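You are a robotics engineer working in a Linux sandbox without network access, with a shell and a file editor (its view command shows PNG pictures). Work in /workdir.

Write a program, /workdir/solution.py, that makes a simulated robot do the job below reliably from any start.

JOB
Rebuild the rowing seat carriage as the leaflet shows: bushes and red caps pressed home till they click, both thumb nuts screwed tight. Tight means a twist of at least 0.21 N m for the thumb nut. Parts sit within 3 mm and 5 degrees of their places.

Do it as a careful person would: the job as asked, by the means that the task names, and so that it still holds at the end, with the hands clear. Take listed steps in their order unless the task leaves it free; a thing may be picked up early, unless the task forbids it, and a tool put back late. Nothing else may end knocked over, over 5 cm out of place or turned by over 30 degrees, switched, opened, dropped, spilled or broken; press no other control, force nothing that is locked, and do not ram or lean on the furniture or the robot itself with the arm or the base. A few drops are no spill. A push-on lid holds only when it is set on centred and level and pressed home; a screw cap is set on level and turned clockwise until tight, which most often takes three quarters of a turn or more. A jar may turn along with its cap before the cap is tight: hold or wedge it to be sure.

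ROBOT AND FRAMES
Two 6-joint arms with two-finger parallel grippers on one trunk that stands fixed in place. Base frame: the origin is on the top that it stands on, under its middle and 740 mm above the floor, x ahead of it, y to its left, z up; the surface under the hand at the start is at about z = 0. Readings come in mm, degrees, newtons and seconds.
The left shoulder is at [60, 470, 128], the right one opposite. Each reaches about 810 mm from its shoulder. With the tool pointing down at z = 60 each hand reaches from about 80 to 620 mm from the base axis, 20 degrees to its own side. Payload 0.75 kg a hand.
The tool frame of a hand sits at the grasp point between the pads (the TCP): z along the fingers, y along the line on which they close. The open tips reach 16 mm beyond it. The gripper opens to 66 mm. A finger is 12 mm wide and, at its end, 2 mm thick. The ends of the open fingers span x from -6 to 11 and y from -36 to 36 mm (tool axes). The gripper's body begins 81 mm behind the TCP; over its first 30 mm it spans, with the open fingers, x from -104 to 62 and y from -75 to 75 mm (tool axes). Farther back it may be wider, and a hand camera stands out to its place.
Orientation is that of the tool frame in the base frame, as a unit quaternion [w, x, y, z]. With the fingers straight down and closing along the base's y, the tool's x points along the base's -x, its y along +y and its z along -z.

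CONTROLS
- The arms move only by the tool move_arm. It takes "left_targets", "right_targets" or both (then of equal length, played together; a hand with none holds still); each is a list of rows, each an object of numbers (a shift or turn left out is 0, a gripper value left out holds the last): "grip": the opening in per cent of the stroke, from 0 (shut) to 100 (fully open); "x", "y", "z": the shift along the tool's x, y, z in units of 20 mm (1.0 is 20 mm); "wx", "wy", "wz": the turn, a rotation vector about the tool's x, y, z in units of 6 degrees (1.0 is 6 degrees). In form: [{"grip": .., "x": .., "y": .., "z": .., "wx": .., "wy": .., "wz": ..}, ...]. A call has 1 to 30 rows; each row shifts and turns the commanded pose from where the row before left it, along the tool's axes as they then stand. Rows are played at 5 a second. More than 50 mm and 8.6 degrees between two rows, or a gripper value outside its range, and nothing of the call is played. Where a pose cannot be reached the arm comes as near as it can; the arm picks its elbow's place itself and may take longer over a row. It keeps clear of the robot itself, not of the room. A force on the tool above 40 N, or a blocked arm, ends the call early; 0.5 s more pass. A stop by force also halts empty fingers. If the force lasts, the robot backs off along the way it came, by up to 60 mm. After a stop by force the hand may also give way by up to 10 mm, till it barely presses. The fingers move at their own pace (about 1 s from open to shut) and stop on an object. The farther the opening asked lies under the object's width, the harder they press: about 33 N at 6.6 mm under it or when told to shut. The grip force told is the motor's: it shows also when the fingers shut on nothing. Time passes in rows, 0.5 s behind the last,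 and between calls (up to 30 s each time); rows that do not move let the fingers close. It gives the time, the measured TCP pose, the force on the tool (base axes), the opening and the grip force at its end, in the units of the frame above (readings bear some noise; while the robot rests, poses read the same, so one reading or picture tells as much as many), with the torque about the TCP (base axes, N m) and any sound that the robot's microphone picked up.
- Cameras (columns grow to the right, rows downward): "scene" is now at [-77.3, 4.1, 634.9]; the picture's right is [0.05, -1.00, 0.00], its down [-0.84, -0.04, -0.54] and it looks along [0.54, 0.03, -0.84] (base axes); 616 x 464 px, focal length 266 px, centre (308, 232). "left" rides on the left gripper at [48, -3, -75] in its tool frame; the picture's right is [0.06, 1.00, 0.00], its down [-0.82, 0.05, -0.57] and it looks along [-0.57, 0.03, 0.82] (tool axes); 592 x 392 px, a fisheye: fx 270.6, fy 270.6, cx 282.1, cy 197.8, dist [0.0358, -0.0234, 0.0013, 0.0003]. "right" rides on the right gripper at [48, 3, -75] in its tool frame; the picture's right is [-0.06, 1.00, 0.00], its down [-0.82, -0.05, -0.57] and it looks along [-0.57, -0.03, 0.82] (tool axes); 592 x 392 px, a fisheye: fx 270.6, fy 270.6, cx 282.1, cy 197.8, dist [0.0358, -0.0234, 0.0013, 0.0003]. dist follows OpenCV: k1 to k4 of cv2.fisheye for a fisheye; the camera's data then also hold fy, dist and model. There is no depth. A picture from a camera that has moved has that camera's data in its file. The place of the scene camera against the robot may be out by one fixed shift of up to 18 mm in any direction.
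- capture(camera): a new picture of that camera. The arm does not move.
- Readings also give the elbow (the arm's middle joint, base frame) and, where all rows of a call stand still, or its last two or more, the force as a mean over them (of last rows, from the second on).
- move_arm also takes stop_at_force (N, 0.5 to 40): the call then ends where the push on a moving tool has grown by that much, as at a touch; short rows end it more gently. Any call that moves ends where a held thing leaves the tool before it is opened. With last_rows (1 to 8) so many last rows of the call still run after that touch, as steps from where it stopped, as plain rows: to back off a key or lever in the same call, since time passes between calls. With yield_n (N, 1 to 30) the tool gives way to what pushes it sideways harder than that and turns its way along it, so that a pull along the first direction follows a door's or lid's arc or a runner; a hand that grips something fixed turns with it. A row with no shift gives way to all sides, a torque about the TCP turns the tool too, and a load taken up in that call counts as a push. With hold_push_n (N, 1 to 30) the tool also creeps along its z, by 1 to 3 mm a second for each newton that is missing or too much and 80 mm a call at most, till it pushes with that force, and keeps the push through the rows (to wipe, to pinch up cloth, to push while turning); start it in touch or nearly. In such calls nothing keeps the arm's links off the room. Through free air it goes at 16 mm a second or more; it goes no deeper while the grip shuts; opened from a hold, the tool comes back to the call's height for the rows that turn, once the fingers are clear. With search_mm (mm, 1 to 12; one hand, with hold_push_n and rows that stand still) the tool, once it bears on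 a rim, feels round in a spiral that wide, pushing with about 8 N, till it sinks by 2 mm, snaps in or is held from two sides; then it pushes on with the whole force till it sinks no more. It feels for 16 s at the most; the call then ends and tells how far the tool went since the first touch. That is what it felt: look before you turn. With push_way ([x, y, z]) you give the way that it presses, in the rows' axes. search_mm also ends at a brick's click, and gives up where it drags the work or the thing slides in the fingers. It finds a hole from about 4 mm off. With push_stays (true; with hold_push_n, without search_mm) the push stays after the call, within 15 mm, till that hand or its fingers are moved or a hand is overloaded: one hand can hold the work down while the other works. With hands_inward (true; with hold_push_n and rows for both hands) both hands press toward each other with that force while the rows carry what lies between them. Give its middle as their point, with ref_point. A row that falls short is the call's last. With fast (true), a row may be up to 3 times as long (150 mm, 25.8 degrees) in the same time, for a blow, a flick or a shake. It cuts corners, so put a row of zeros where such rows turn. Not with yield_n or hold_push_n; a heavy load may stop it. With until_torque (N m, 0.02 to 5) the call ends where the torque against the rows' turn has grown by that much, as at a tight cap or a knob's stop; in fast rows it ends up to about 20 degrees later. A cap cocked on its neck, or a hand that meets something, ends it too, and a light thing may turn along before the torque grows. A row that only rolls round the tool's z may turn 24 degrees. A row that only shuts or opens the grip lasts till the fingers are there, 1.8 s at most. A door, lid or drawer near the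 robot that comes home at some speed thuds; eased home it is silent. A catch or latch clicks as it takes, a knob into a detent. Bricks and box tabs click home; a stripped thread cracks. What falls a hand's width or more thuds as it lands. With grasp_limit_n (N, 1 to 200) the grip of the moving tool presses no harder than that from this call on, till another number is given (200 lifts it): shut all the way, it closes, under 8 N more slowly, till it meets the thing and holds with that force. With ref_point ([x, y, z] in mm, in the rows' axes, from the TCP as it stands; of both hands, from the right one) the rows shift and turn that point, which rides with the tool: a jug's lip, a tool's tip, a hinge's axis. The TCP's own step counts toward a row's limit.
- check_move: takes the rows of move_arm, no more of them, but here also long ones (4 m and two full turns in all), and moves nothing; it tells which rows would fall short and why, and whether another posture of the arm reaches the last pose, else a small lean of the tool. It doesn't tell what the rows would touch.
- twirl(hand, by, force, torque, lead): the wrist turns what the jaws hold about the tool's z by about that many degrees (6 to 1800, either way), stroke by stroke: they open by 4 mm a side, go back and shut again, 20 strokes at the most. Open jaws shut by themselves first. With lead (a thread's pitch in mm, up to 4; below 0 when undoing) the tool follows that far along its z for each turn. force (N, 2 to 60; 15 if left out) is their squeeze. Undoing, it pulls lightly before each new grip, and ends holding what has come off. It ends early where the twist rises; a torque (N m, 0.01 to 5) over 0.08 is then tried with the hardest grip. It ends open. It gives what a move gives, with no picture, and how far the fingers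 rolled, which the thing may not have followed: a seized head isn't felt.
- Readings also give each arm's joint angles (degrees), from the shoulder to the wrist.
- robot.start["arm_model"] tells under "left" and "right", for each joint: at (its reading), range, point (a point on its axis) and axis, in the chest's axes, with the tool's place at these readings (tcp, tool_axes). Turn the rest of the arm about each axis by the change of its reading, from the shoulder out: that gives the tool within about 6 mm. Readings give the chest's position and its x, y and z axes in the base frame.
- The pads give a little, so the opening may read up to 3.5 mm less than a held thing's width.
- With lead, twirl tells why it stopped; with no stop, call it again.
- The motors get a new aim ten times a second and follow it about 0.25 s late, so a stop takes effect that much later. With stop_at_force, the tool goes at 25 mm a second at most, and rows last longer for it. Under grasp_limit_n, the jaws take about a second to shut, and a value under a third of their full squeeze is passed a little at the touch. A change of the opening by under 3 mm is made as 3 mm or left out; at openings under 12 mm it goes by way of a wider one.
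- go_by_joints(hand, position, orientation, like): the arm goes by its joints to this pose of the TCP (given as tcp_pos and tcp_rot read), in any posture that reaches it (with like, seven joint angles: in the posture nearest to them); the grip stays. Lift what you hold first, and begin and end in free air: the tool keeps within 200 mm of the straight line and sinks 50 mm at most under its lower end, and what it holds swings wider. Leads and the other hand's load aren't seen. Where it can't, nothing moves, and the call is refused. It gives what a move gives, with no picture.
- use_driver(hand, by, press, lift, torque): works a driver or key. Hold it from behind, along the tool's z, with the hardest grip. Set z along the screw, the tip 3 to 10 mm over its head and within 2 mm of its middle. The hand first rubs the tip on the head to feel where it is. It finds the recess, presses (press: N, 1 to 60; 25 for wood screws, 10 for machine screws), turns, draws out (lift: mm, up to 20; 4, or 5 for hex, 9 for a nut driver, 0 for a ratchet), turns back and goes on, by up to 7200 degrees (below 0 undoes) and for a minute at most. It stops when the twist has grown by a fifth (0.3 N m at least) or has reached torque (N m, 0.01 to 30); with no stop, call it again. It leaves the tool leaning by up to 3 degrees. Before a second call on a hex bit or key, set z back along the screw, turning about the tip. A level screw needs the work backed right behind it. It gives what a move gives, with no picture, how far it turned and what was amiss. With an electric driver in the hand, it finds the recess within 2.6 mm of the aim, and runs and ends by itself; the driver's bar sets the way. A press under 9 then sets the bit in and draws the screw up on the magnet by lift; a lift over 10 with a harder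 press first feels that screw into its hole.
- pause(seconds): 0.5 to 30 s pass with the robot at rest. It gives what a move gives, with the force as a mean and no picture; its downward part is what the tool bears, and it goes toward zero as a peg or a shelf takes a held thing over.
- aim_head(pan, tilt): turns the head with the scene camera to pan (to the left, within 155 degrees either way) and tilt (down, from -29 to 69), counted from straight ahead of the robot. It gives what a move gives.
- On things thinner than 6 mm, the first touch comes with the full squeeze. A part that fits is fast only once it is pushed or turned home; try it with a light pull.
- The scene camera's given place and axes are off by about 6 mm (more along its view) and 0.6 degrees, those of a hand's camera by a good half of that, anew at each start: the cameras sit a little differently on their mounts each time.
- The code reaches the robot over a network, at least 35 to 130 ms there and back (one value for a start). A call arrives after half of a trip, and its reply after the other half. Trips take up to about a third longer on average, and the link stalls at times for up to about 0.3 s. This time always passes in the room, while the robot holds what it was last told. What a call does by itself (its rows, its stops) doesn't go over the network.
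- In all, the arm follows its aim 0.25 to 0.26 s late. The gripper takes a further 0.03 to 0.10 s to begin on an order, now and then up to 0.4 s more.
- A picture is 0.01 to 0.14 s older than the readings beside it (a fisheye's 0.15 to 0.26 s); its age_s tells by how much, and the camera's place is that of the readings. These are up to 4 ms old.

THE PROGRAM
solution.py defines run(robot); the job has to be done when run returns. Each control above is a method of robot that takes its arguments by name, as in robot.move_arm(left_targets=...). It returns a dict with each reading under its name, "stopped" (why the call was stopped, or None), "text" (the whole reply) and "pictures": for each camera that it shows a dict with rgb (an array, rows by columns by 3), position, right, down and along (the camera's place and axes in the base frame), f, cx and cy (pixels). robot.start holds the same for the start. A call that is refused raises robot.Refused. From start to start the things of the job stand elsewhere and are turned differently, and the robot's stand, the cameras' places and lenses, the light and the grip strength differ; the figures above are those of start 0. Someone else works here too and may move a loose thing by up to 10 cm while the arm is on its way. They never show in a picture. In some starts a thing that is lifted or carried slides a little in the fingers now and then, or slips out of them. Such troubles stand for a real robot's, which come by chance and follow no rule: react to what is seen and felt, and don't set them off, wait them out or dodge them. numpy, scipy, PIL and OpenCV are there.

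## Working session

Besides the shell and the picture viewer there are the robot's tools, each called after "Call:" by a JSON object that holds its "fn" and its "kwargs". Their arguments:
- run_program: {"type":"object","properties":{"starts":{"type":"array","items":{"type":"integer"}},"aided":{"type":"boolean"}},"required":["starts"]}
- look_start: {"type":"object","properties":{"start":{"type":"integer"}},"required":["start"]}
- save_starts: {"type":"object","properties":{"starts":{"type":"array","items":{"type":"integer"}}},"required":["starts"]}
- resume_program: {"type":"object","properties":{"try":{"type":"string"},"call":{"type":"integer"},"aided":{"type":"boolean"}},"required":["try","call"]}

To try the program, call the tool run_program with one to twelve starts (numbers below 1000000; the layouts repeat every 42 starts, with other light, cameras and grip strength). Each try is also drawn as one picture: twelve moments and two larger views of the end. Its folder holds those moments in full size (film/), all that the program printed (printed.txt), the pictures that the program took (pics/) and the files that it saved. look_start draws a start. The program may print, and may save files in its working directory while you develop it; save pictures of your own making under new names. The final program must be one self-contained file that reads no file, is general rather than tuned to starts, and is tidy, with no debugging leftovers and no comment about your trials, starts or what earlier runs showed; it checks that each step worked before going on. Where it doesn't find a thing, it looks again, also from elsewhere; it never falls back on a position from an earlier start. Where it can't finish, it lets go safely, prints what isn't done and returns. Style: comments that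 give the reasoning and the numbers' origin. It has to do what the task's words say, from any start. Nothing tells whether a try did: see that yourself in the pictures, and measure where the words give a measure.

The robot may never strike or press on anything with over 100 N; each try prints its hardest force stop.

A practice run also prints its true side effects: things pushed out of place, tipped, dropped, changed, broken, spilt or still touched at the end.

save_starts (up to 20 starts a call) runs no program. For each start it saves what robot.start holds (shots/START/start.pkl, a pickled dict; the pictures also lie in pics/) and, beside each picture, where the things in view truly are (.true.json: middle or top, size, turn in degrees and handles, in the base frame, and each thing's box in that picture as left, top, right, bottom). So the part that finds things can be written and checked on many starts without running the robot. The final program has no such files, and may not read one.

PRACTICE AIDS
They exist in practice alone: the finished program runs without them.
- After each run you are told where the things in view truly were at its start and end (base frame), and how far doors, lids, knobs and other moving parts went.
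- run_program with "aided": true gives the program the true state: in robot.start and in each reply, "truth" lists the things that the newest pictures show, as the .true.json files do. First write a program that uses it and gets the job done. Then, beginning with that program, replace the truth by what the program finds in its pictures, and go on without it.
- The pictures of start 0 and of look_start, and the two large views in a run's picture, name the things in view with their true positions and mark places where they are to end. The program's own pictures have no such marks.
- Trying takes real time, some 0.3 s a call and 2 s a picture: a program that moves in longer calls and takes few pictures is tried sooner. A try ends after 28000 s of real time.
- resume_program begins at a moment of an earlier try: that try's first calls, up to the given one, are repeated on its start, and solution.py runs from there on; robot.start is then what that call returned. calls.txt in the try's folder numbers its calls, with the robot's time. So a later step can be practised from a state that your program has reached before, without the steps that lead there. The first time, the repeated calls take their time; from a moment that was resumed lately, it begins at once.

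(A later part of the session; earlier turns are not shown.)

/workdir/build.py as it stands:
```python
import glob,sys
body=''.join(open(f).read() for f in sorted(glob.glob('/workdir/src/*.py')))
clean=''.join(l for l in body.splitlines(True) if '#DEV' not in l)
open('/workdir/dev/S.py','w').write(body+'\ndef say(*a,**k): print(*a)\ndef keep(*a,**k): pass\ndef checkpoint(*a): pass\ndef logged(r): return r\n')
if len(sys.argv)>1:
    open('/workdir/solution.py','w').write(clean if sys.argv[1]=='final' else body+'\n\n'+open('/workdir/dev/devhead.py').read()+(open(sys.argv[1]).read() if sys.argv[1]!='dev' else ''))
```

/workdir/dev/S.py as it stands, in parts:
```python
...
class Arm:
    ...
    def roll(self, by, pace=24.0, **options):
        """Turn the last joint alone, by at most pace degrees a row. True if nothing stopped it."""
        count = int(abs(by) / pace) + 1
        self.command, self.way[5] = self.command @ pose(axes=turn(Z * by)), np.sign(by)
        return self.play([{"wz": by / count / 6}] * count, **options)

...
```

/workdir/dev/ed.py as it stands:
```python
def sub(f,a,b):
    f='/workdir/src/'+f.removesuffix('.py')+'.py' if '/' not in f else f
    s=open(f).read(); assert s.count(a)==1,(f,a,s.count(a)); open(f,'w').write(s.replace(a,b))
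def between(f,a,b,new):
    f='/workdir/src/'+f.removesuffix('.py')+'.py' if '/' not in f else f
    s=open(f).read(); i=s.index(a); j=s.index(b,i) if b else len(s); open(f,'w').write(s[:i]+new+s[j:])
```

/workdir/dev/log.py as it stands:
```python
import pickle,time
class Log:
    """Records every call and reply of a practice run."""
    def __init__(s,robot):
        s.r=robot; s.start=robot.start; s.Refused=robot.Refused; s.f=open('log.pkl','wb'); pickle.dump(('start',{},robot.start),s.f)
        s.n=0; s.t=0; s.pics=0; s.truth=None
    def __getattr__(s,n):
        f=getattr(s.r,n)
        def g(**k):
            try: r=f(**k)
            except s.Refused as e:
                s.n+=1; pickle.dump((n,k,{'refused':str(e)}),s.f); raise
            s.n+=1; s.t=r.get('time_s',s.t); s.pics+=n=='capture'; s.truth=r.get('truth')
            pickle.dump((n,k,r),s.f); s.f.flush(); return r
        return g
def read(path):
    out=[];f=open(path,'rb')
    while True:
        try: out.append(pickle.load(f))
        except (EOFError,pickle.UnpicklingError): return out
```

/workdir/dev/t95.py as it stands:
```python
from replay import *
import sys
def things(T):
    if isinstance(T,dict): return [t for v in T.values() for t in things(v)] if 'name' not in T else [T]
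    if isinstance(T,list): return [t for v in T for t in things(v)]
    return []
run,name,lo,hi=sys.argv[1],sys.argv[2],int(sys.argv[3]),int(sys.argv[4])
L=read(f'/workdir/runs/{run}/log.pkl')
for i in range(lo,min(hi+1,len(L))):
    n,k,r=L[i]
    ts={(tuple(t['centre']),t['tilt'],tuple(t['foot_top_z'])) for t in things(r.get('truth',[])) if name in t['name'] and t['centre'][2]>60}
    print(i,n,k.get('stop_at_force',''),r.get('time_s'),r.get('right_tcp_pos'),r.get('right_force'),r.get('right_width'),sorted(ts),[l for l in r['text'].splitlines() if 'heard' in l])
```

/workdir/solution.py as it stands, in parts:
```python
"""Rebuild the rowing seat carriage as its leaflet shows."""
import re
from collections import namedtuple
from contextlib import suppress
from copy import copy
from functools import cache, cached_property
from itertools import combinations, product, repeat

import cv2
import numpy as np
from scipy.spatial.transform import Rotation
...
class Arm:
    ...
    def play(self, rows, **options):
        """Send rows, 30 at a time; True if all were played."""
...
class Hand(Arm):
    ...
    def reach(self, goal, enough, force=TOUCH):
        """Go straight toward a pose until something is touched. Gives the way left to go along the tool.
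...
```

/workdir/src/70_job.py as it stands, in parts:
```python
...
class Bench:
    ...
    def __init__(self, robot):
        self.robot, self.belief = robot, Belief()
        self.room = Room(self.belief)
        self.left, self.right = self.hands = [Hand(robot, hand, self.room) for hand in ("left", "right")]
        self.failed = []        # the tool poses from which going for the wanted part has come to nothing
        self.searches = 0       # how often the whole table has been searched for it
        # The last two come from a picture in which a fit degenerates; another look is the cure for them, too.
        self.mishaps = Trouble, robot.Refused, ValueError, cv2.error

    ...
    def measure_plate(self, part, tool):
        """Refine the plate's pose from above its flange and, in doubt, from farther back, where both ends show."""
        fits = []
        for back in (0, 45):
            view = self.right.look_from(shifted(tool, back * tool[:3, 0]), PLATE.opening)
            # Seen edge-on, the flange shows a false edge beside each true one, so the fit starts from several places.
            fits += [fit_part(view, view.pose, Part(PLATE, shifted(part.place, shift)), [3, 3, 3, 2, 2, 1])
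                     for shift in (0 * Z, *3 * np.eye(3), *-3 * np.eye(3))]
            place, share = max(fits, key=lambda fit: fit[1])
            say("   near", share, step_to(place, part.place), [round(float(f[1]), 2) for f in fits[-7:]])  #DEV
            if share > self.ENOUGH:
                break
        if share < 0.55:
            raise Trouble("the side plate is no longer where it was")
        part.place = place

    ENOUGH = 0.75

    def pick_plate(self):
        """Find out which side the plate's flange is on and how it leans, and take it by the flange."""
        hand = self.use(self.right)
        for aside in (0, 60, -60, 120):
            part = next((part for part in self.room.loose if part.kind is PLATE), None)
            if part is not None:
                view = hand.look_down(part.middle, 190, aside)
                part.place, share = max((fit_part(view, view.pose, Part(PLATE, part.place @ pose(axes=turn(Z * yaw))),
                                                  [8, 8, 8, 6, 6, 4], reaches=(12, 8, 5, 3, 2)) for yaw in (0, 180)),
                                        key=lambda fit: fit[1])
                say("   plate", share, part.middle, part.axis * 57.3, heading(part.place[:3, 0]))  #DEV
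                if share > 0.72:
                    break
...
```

```bash
cd /workdir/dev; python3 - <<'E'
from ed import *
sub('70_job','''            if share > self.ENOUGH:
                break
        if share < 0.55:''','''            if share > 0.75:
                break
        if share < 0.6:''')
sub('70_job','''    ENOUGH = 0.75

''','')
sub('70_job','''        for aside in (0, 60, -60, 120):
            part = next(''','''        # A view that has misled would mislead again, so each try begins from another side.
        self.sides = np.roll(self.sides, -1)
        for aside in self.sides:
            part = next(''')
sub('70_job','''        self.searches = 0       # how often the whole table has been searched for it
''','''        self.searches = 0       # how often the whole table has been searched for it
        self.sides = 120, 0, 60, -60    # the turns of the hand from which the side plate is looked at
''')
E
cd ..; grep -n "def measure_plate" -A 62 src/70_job.py; cd dev; python3 t95.py 034_start121 "side plate" 33 39; python3 - <<'E'
from log import read
L=read('/workdir/runs/034_start121/log.pkl')
for i in range(33,40):
    n,k,r=L[i]; print(i,n,r.get('right_tcp_pos'),r.get('right_force'),r.get('right_width'),r.get('stopped'),[ (t['centre'],t['tilt']) for t in r.get('truth',[]) if isinstance(t,dict) and t.get('name')=='side plate'])
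E
```

```text
208:    def measure_plate(self, part, tool):
209-        """Refine the plate's pose from above its flange and, in doubt, from farther back, where both ends show."""
210-        fits = []
211-        for back in (0, 45):
212-            view = self.right.look_from(shifted(tool, back * tool[:3, 0]), PLATE.opening)
213-            # Seen edge-on, the flange shows a false edge beside each true one, so the fit starts from several places.
214-            fits += [fit_part(view, view.pose, Part(PLATE, shifted(part.place, shift)), [3, 3, 3, 2, 2, 1])
215-                     for shift in (0 * Z, *3 * np.eye(3), *-3 * np.eye(3))]
216-            place, share = max(fits, key=lambda fit: fit[1])
217-            say("   near", share, step_to(place, part.place), [round(float(f[1]), 2) for f in fits[-7:]])  #DEV
218-            if share > 0.75:
219-                break
220-        if share < 0.6:
221-            raise Trouble("the side plate is no longer where it was")
222-        part.place = place
223-
224-    def pick_plate(self):
225-        """Find out which side the plate's flange is on and how it leans, and take it by the flange."""
226-        hand = self.use(self.right)
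227-        # A view that has misled would mislead again, so each try begins from another side.
228-        self.sides = np.roll(self.sides, -1)
229-        for aside in self.sides:
230-            part = next((part for part in self.room.loose if part.kind is PLATE), None)
231-            if part is not None:
232-                view = hand.look_down(part.middle, 190, aside)
233-                part.place, share = max((fit_part(view, view.pose, Part(PLATE, part.place @ pose(axes=turn(Z * yaw))),
234-                                                  [8, 8, 8, 6, 6, 4], reaches=(12, 8, 5, 3, 2)) for yaw in (0, 180)),
235-                                        key=lambda fit: fit[1])
236-                say("   plate", share, part.middle, part.axis * 57.3, heading(part.place[:3, 0]))  #DEV
237-                if share > 0.72:
238-                    break
239-            self.overview()
240-        else:
241-            raise Trouble("the side plate is not found")
242-        part.close = True
243-        self.take_note(view)
244-        _, *grasp = hand.best_grasp(part)
245-        say("candidate plate", _, *grasp)  #DEV
246-        if grasp[0] is None:
247-            raise Trouble("the side plate is out of reach")
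248-        self.measure_plate(part, hand.above(part, hand.grasp(part, *grasp), 25))
249-        hand.take(part, hand.grasp(part, *grasp))
250-        self.room.loose.remove(part)
251-        # A corner that lies against one of the robot's feet would catch on it, so the plate is drawn away as it rises.
252-        away = sum((part.middle - place[:3, 3]) * [1, 1, 0]
253-                   * (shape.distance(carry(invert(place) @ part.place, PLATE.hull)).min() < 15)
254-                   for place, shape in Room.BODY)
255-        hand.withdraw(50, Z + 0.6 * unit(away))
256-        say("   lifted", away, hand.width, hand.reading["right_force"])  #DEV
257-        # Flat between the pads, the flange reads 0.2 to 0.5 mm thinner than it is.
258-        if hand.width > PLATE.thickness + 0.2:
259-            raise Trouble("the side plate has twisted in the fingers")
260-
261-    def hand_over(self, hand):
262-        """Put the held part down where the right hand can best take it."""
263-        spots = GROUND[::5, ::5].reshape(-1, 3)
264-        spots = spots[(length(spots - self.right.chain.shoulder) < 570) & (length(spots - hand.chain.shoulder) < 700)]
265-        spots = spots[self.room.on_table(spots)]
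266-        # A gripper that is tilted far needs more room.
267-        askew = abs(hand.skew(hand.load.kind, hand.load.axis)) > 20
268-        room = self.room.clearance(spots[:, None] + (60 if askew else 15) * spokes(8) + 5 * Z).min(1)
269-        way = length(spots - hand.tool()[:3, 3]) + length(spots - self.belief.frame()[:3, 3])
270-        points, best, wanted = gripper_points(round(hand.width + 11)), (80, None), 1.2
33 move_arm  61.0 [355.6, -456.4, 64.5] [-2.1, -0.8, -0.6] 17.4 [] []
34 move_arm 8.0 63.6 [358.2, -454.7, 32.7] [0.4, 0.1, 1.8] 17.4 [] []
35 move_arm  64.6 [357.1, -454.9, 31.2] [-0.8, 0.5, 0.8] 3.6 [] []
36 move_arm  66.1 [357.6, -454.6, 83.5] [-0.1, 0.1, -1.9] 0.0 [] []
37 go_by_joints  66.9 [357.6, -454.5, 84.0] [0.6, -0.6, -1.4] 0.0 [] []
38 move_arm  68.3 [359.0, -454.4, 83.9] [-1.3, -0.6, 0.0] 0.0 [] []
39 move_arm 5 71.7 [361.0, -456.2, 30.4] [0.9, -0.3, 1.9] 0.0 [] []
33 move_arm [355.6, -456.4, 64.5] [-2.1, -0.8, -0.6] 17.4 None [([336.0, -403.0, 21.0], 6)]
34 move_arm [358.2, -454.7, 32.7] [0.4, 0.1, 1.8] 17.4 None [([336.0, -403.0, 21.0], 6)]
35 move_arm [357.1, -454.9, 31.2] [-0.8, 0.5, 0.8] 3.6 None [([335.0, -402.0, 21.0], 6)]
36 move_arm [357.6, -454.6, 83.5] [-0.1, 0.1, -1.9] 0.0 stopped in row 6 (right hand): the held thing left the tool; the commanded pose is now the measured one [([340.0, -410.0, 21.0], 5)]
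37 go_by_joints [357.6, -454.5, 84.0] [0.6, -0.6, -1.4] 0.0 None [([340.0, -410.0, 21.0], 6)]
38 move_arm [359.0, -454.4, 83.9] [-1.3, -0.6, 0.0] 0.0 None [([340.0, -410.0, 21.0], 6)]
39 move_arm [361.0, -456.2, 30.4] [0.9, -0.3, 1.9] 0.0 None [([341.0, -411.0, 22.0], 6)]
```

```bash
cd /workdir/dev; python3 - <<'E'
from ed import *
sub('10_base','''"""Rebuild the rowing seat carriage as its leaflet shows."""
''','''"""Rebuild the rowing seat carriage as its leaflet shows.

The order is: spacer rings, seat rollers, bushes (pressed till they click), guide rollers, spacer sleeves,
side plate, thumb nuts (screwed tight) and push caps (pressed till they click).

The arms' readings are off by more than the parts' play. So each hand's camera fits the outline of the
carriage frame to learn its arm's errors, and measures each part before it is taken, in the fingers and on
its pin. The right hand fits all parts; the left one brings it those that are out of its reach.
"""
''')
E
cd ..; python3 build.py final; python3 -m py_compile solution.py; wc -l solution.py; awk 'length>120' solution.py | wc -l; grep -nE "say\(|keep\(|DEV|checkpoint|logged|truth|open\(|pickle|TODO|start [0-9]|\brun [0-9]|trial" solution.py; python3 -m pyflakes solution.py 2>&1 | head; grep -n "print(" solution.py; python3 - <<'E'
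import ast,re
s=open('/workdir/solution.py').read(); t=ast.parse(s)
names=set()
for n in ast.walk(t):
    if isinstance(n,(ast.FunctionDef,ast.ClassDef)): names.add(n.name)
    if isinstance(n,ast.Name) and isinstance(n.ctx,ast.Store): names.add(n.id)
    if isinstance(n,ast.Attribute) and isinstance(n.ctx,ast.Store): names.add(n.attr)
    if isinstance(n,ast.arg): names.add(n.arg)
    if isinstance(n,ast.alias): names.add(n.asname or n.name)
uses={}
for n in ast.walk(t):
    if isinstance(n,ast.Name) and isinstance(n.ctx,ast.Load): uses[n.id]=1
    if isinstance(n,ast.Attribute) and isinstance(n.ctx,ast.Load): uses[n.attr]=1
print('never read:',sorted(n for n in names if n not in uses))
# locals stored and never read within their function
for f in ast.walk(t):
    if isinstance(f,ast.FunctionDef):
        st={n.id for n in ast.walk(f) if isinstance(n,ast.Name) and isinstance(n.ctx,ast.Store)}|{a.arg for a in f.args.args}
        ld={n.id for n in ast.walk(f) if isinstance(n,ast.Name) and isinstance(n.ctx,ast.Load)}
        u=st-ld-{'_','self'}
        if u: print(f.name,u)
E
```

```text
2388 solution.py
0
python3.13: No module named pyflakes
2387:        print(f"Stopped: {trouble}. Not done: {', '.join(step.kind.name for step in STEPS[done:])}.")
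never read: ['_', 'run']
```

```bash
cd /workdir; grep -nE "^\s*#|#  ?[a-zA-Z]" solution.py | grep -v -- "-----" | cut -c1-175 | sed 's/  */ /g' | head -150
```

```text
25:# Lengths are in mm and angles in degrees. A pose is a 4 x 4 matrix; a step is
26:# six numbers, a shift and a rotation vector, both in the parent's axes.
114: # Where the room is seen. A fisheye's picture ends 305 px from its middle.
255: # The grain of the pictures makes steps of up to about 5 grey levels.
276: # The seventh unknown: blur and shading make a whole outline look up to 0.25 px larger or smaller.
281: # Neighbouring points err alike, so all together count as 16 readings good to 0.25 px.
317:TIP = 16.4 # the fingertips' reach beyond the TCP
318:PAD_X = 2.5 # the middle of a fingertip's width, along the tool's x
320:# Sections through a finger, measured in the hand cameras' pictures: z, the span in x,
321:# and how far its inner and outer face lie outside half the opening.
340: # The rail's face and back, the two cameras' faces and backs, and the wrist.
389: NEAR = 90.0 # the wrist keeps this far from the shoulder's upright axis, where the azimuth would flip
404: # Stay clear of the stretched elbow and the straight wrist, where small moves need large turns,
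405: # and leave the tool some roll for corrections.
453: # The spread of each quantity before anything is seen, from the robot's description.
485: # A joint comes to rest short of its command by about this much friction, and gravity
486: # adds this much at the shoulder and the elbow for each unit of Chain.levers.
489: STIFFNESS = np.array([4.5] * 3 + [1.25] * 3) # N m for each degree that a joint is held off its aim
490: LEAST = np.array([0.04, 0.12, 0.04, 0.03, 0.03, 0.1]) # smaller moves of a joint are left out
491: LEAN = 1.3 # how far the tool may lean so that a large joint need not move
498: self.clicked = False # whether a click was heard since this was last cleared
500: self.command = read_pose(robot.start, hand) # the commanded pose, which rows are relative to,
501: self.sure = False # and whether it is known exactly
502: self.way = np.zeros(6) # the way in which each joint moved last
503: # Each joint's lag as (offset, friction), refined from where its moves end.
506: self.bias = np.zeros((2, 6)) # what is left of the lag in the present posture, for either way
507: self.barred = [] # tool poses at which the robot would not go on
508: self.load = None # the Part in the fingers, in the tool's axes
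551: # What the model leaves unexplained changes over some 20 degrees of the large joints.
601: # A single row is the last of its call anyway.
627: # After a touch the command goes back along its line until the tool barely presses.
687: # What a large joint misses is mostly friction, and holds for that way alone. What the wrist
688: # misses is partly sag, and tells nothing when it may touch something.
703: # Some load stays at the end, or a goal that lies a little too high would pull at what has snapped on.
716: # The arm creeps on a little after a move; the picture tells the readings that go with it.
723: # The fingers' roots and the gripper's body fill the picture's lower corners.
743:# Each has a hull of points, and tells the signed distance of points given in its own axes.
767:# Sizes were measured in close pictures. The frame's axes: origin on the table under
768:# its middle, x toward the side of the thick axles, y along its length.
770:DECK = 28.0 # top of the frame's plate
771:DECK_HALF = np.array([59.6, 95.6]) # where grey meets the tray's wood
773:# A part whose underside is below "smooth" is 13 mm past its pin's last shoulder, and can no longer cock on it.
777:ALL_PINS = Pin(0.0, 0.0, 0.0, 104.5, 98.0) # the side plate goes over all four at once
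787:# The part of the table that the arms can reach, as a grid of 4 mm cells.
792:UNDER_ARMS = (FROM_SHOULDER < 112) | ((GROUND[..., 0] < 30) & (abs(GROUND[..., 1]) > 390)) # their feet and clamps
845: burden = 1.0 # the factor by which its weight adds to an arm's sag
855: self.opening = 2 * self.radius + 12 # of the fingers that are to take it
869: # A knob can also stay level on two of its ribs.
952: # The margin is a pixel, or the change in size that 8 mm of error in range would make. A part that
953: # lies needs more, as its heading is only tried in steps.
967: # Parts rest on the table or the frame; their drawings in the leaflet and the things in the rack do not.
980: # The leaflet, the floor and the robot are large patches of white or black; no part lies in the midst of one.
995: # Of so many ways to lie, one often does a little better by chance than the right way to stand.
1036: # A knob's flutes repeat every 45 degrees, so it is tried at three turns.
1084: # Of the two faces that meet in an edge of the outline, one is seen and one is not.
1097:# Seen only from afar, the plate may have its flange on either side and lean on something.
1133: self.close = close # whether a hand's camera has just seen it
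1134: self.sure = score > 0.68 # whether it has ever matched as only real parts do
1135: self.ends_known = False # whether it is certain which end is its top
1184: # The robot's own body, with the 8 mm by which it keeps clear of itself: the scene camera's mast,
1185: # which leans back over the table, and the feet of the arms.
1191: self.fitted = [] # Parts, in the frame's axes
1192: self.upset = set() # the kinds of which a part may have fallen over
1193: self.unseen = np.ones(GROUND.shape[:2], bool) # the cells where no view has shown the table
1194: self.clutter = np.zeros(GROUND.shape[:2], bool) # the large patches of them: leaflets and racks
1198: self.loose = [] # Parts, in the base's axes
1239: # What has a model of its own is not mapped.
1269: # The arms and the leaflets hide up to two thirds of an edge.
1274: # Only the leaflets along the wall are tall. The other job's largest plate stands 120 mm high.
1295: # What lies to the left of the map is unknown, and is treated like the wall.
1325: # A match in the clutter is most likely a drawing or belongs to the other job; a white one
1326: # on the frame is most likely its glare.
1330: # Of two matches in one place, or on one spot of the picture, the better one holds.
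1346: # A part that lies may have rolled on a little.
1364: MARGIN = 18.0 # kept from everything on the way; fast moves stray by about 10 mm
1365: TOUCH = 8.0 # the force that tells a touch from the joints' friction
1366: TILTS = -40, 48 # with the fingertips on the table, a greater tilt brings a camera down on it
1371: self.origin = None # the tool pose at which the held part was taken,
1372: self.as_taken = None # and the part's pose in the tool's axes just then
1373: # High over its own side of the table, out of the way of the scene camera and the other arm.
1402: # On a long way the empty hand passes over the tallest part, since any of them may have been moved.
1418: # Each height is reached a station early and left a station late, and the way never dips in between.
1538: # Beside something tall no height gives the full margin, and a third of it has to do.
1556: # The plate's weight also twists it in the pads, and a knob turns until two of its ribs lie on each.
1561: # A larger slide is believed only if it fits clearly better and leaves the part between the fingertips.
1628: # A part that lies is taken by its middle, unless one end is the wider.
1633: # A nut is taken on the wrist's axis, about which it will be turned.
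1655: # A part that falls up to 7 degrees short of upright rights itself when it is let go.
1703: # Fingers that have come down on something beside the part may still be low enough to take it.
1711: # Closing centres the part between the pads and squares it to them.
1734: part.ends_known = part.lies # the ends of one that stands are easily told again
1763: self.failed = [] # the tool poses from which going for the wanted part has come to nothing
1764: self.searches = 0 # how often the whole table has been searched for it
1765: self.sides = 120, 0, 60, -60 # the turns of the hand from which the side plate is looked at
1766: # The last two come from a picture in which a fit degenerates; another look is the cure for them, too.
1836: # What seemed to be clutter from afar may turn out to be open table with the part on it.
1864: # The left hand has to pass the part on, a poor match may be no part at all,
1865: # and one that has fallen on the frame is in the way.
1883: # An outline may fit in a wrong attitude, but the colours do not. Highlights miscolour up to a tenth.
1888: # A part that may have fallen is tried the other way round, and then in every attitude.
1912: # A part that may lie any way is matched more easily by chance. In poor light the edges may
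1913: # never be clear; the part's colour has then placed it well enough.
1921: # The arm's errors change with its posture, so a grasp from elsewhere needs a look of its own.
1958: # Seen edge-on, the flange shows a false edge beside each true one, so the fit starts from several places.
1971: # A view that has misled would mislead again, so each try begins from another side.
1993: # A corner that lies against one of the robot's feet would catch on it, so the plate is drawn away as it rises.
1998: # Flat between the pads, the flange reads 0.2 to 0.5 mm thinner than it is.
2007: # A gripper that is tilted far needs more room.
2043:# seat is the height of a part's underside when it is home; until it is pressed or screwed it stands higher by 'proud'.
2054: PUSHES = 29.0, 35.0, 50.0 # caps click at 10 to 26 N, bushes at up to 32; the robot's limit cuts the last short
2056: THREAD = 1700.0 # the degrees from the start of a nut's thread to its seat
2081: # A nut needs enough roll ahead of it to take its thread before it is first let go.
2092: # The plate hides what is under it, so the look is taken with it held off to one side.
2113: # A stop by force makes the hand rise, and a part that binds on an axle would then lift the frame
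2114: # out of its tray. So such a part is only led past the shoulder, and then sinks under a steady push.
2123: # What rests on a pin's end or shoulder twists in the pads, which only the camera can tell.
2152: # The soft arm presses with 1.5 N for each mm that its aim lies too deep; a stop by force would undo that push.
2155: # The wrist alone turns it: a large joint that reversed would lift it off.
2162: # A nut that has taken its thread stands on the axle's middle. Any other would fall when it is let go.
2168: # It is turned back in case it has caught after all, but with no push: that would walk it round the axle.
2187: # Going back by whole flutes, the pads meet the knob as they left it.
2195: # A stop takes 0.3 s, so the stroke that may reach the seat is a slow one.
2201: # One that stops well before the end of its thread has met something other than its seat.
2229: # On a bush the tips stand on the flange, either side of the axle's end.
2268: # It may have cocked and stuck farther up. So loose a fit has to hold in two views.
2289: # The eye judges a height to about 3 mm, so it overrules the hand only where it clearly differs.
2290: # A loose part that stays somewhat high when lowered again is down, too: the frame then lies uneven.
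2297: # What is low and has stayed silent under the hardest pushes from four sides has clicked unheard.
2330: # A plate that does not hang as it should, or has failed three times, is taken anew.
2335: # If it fails from two sides, the fault is more likely in the hold than in the aim.
2384: # What lay under the plate is now in sight.
```

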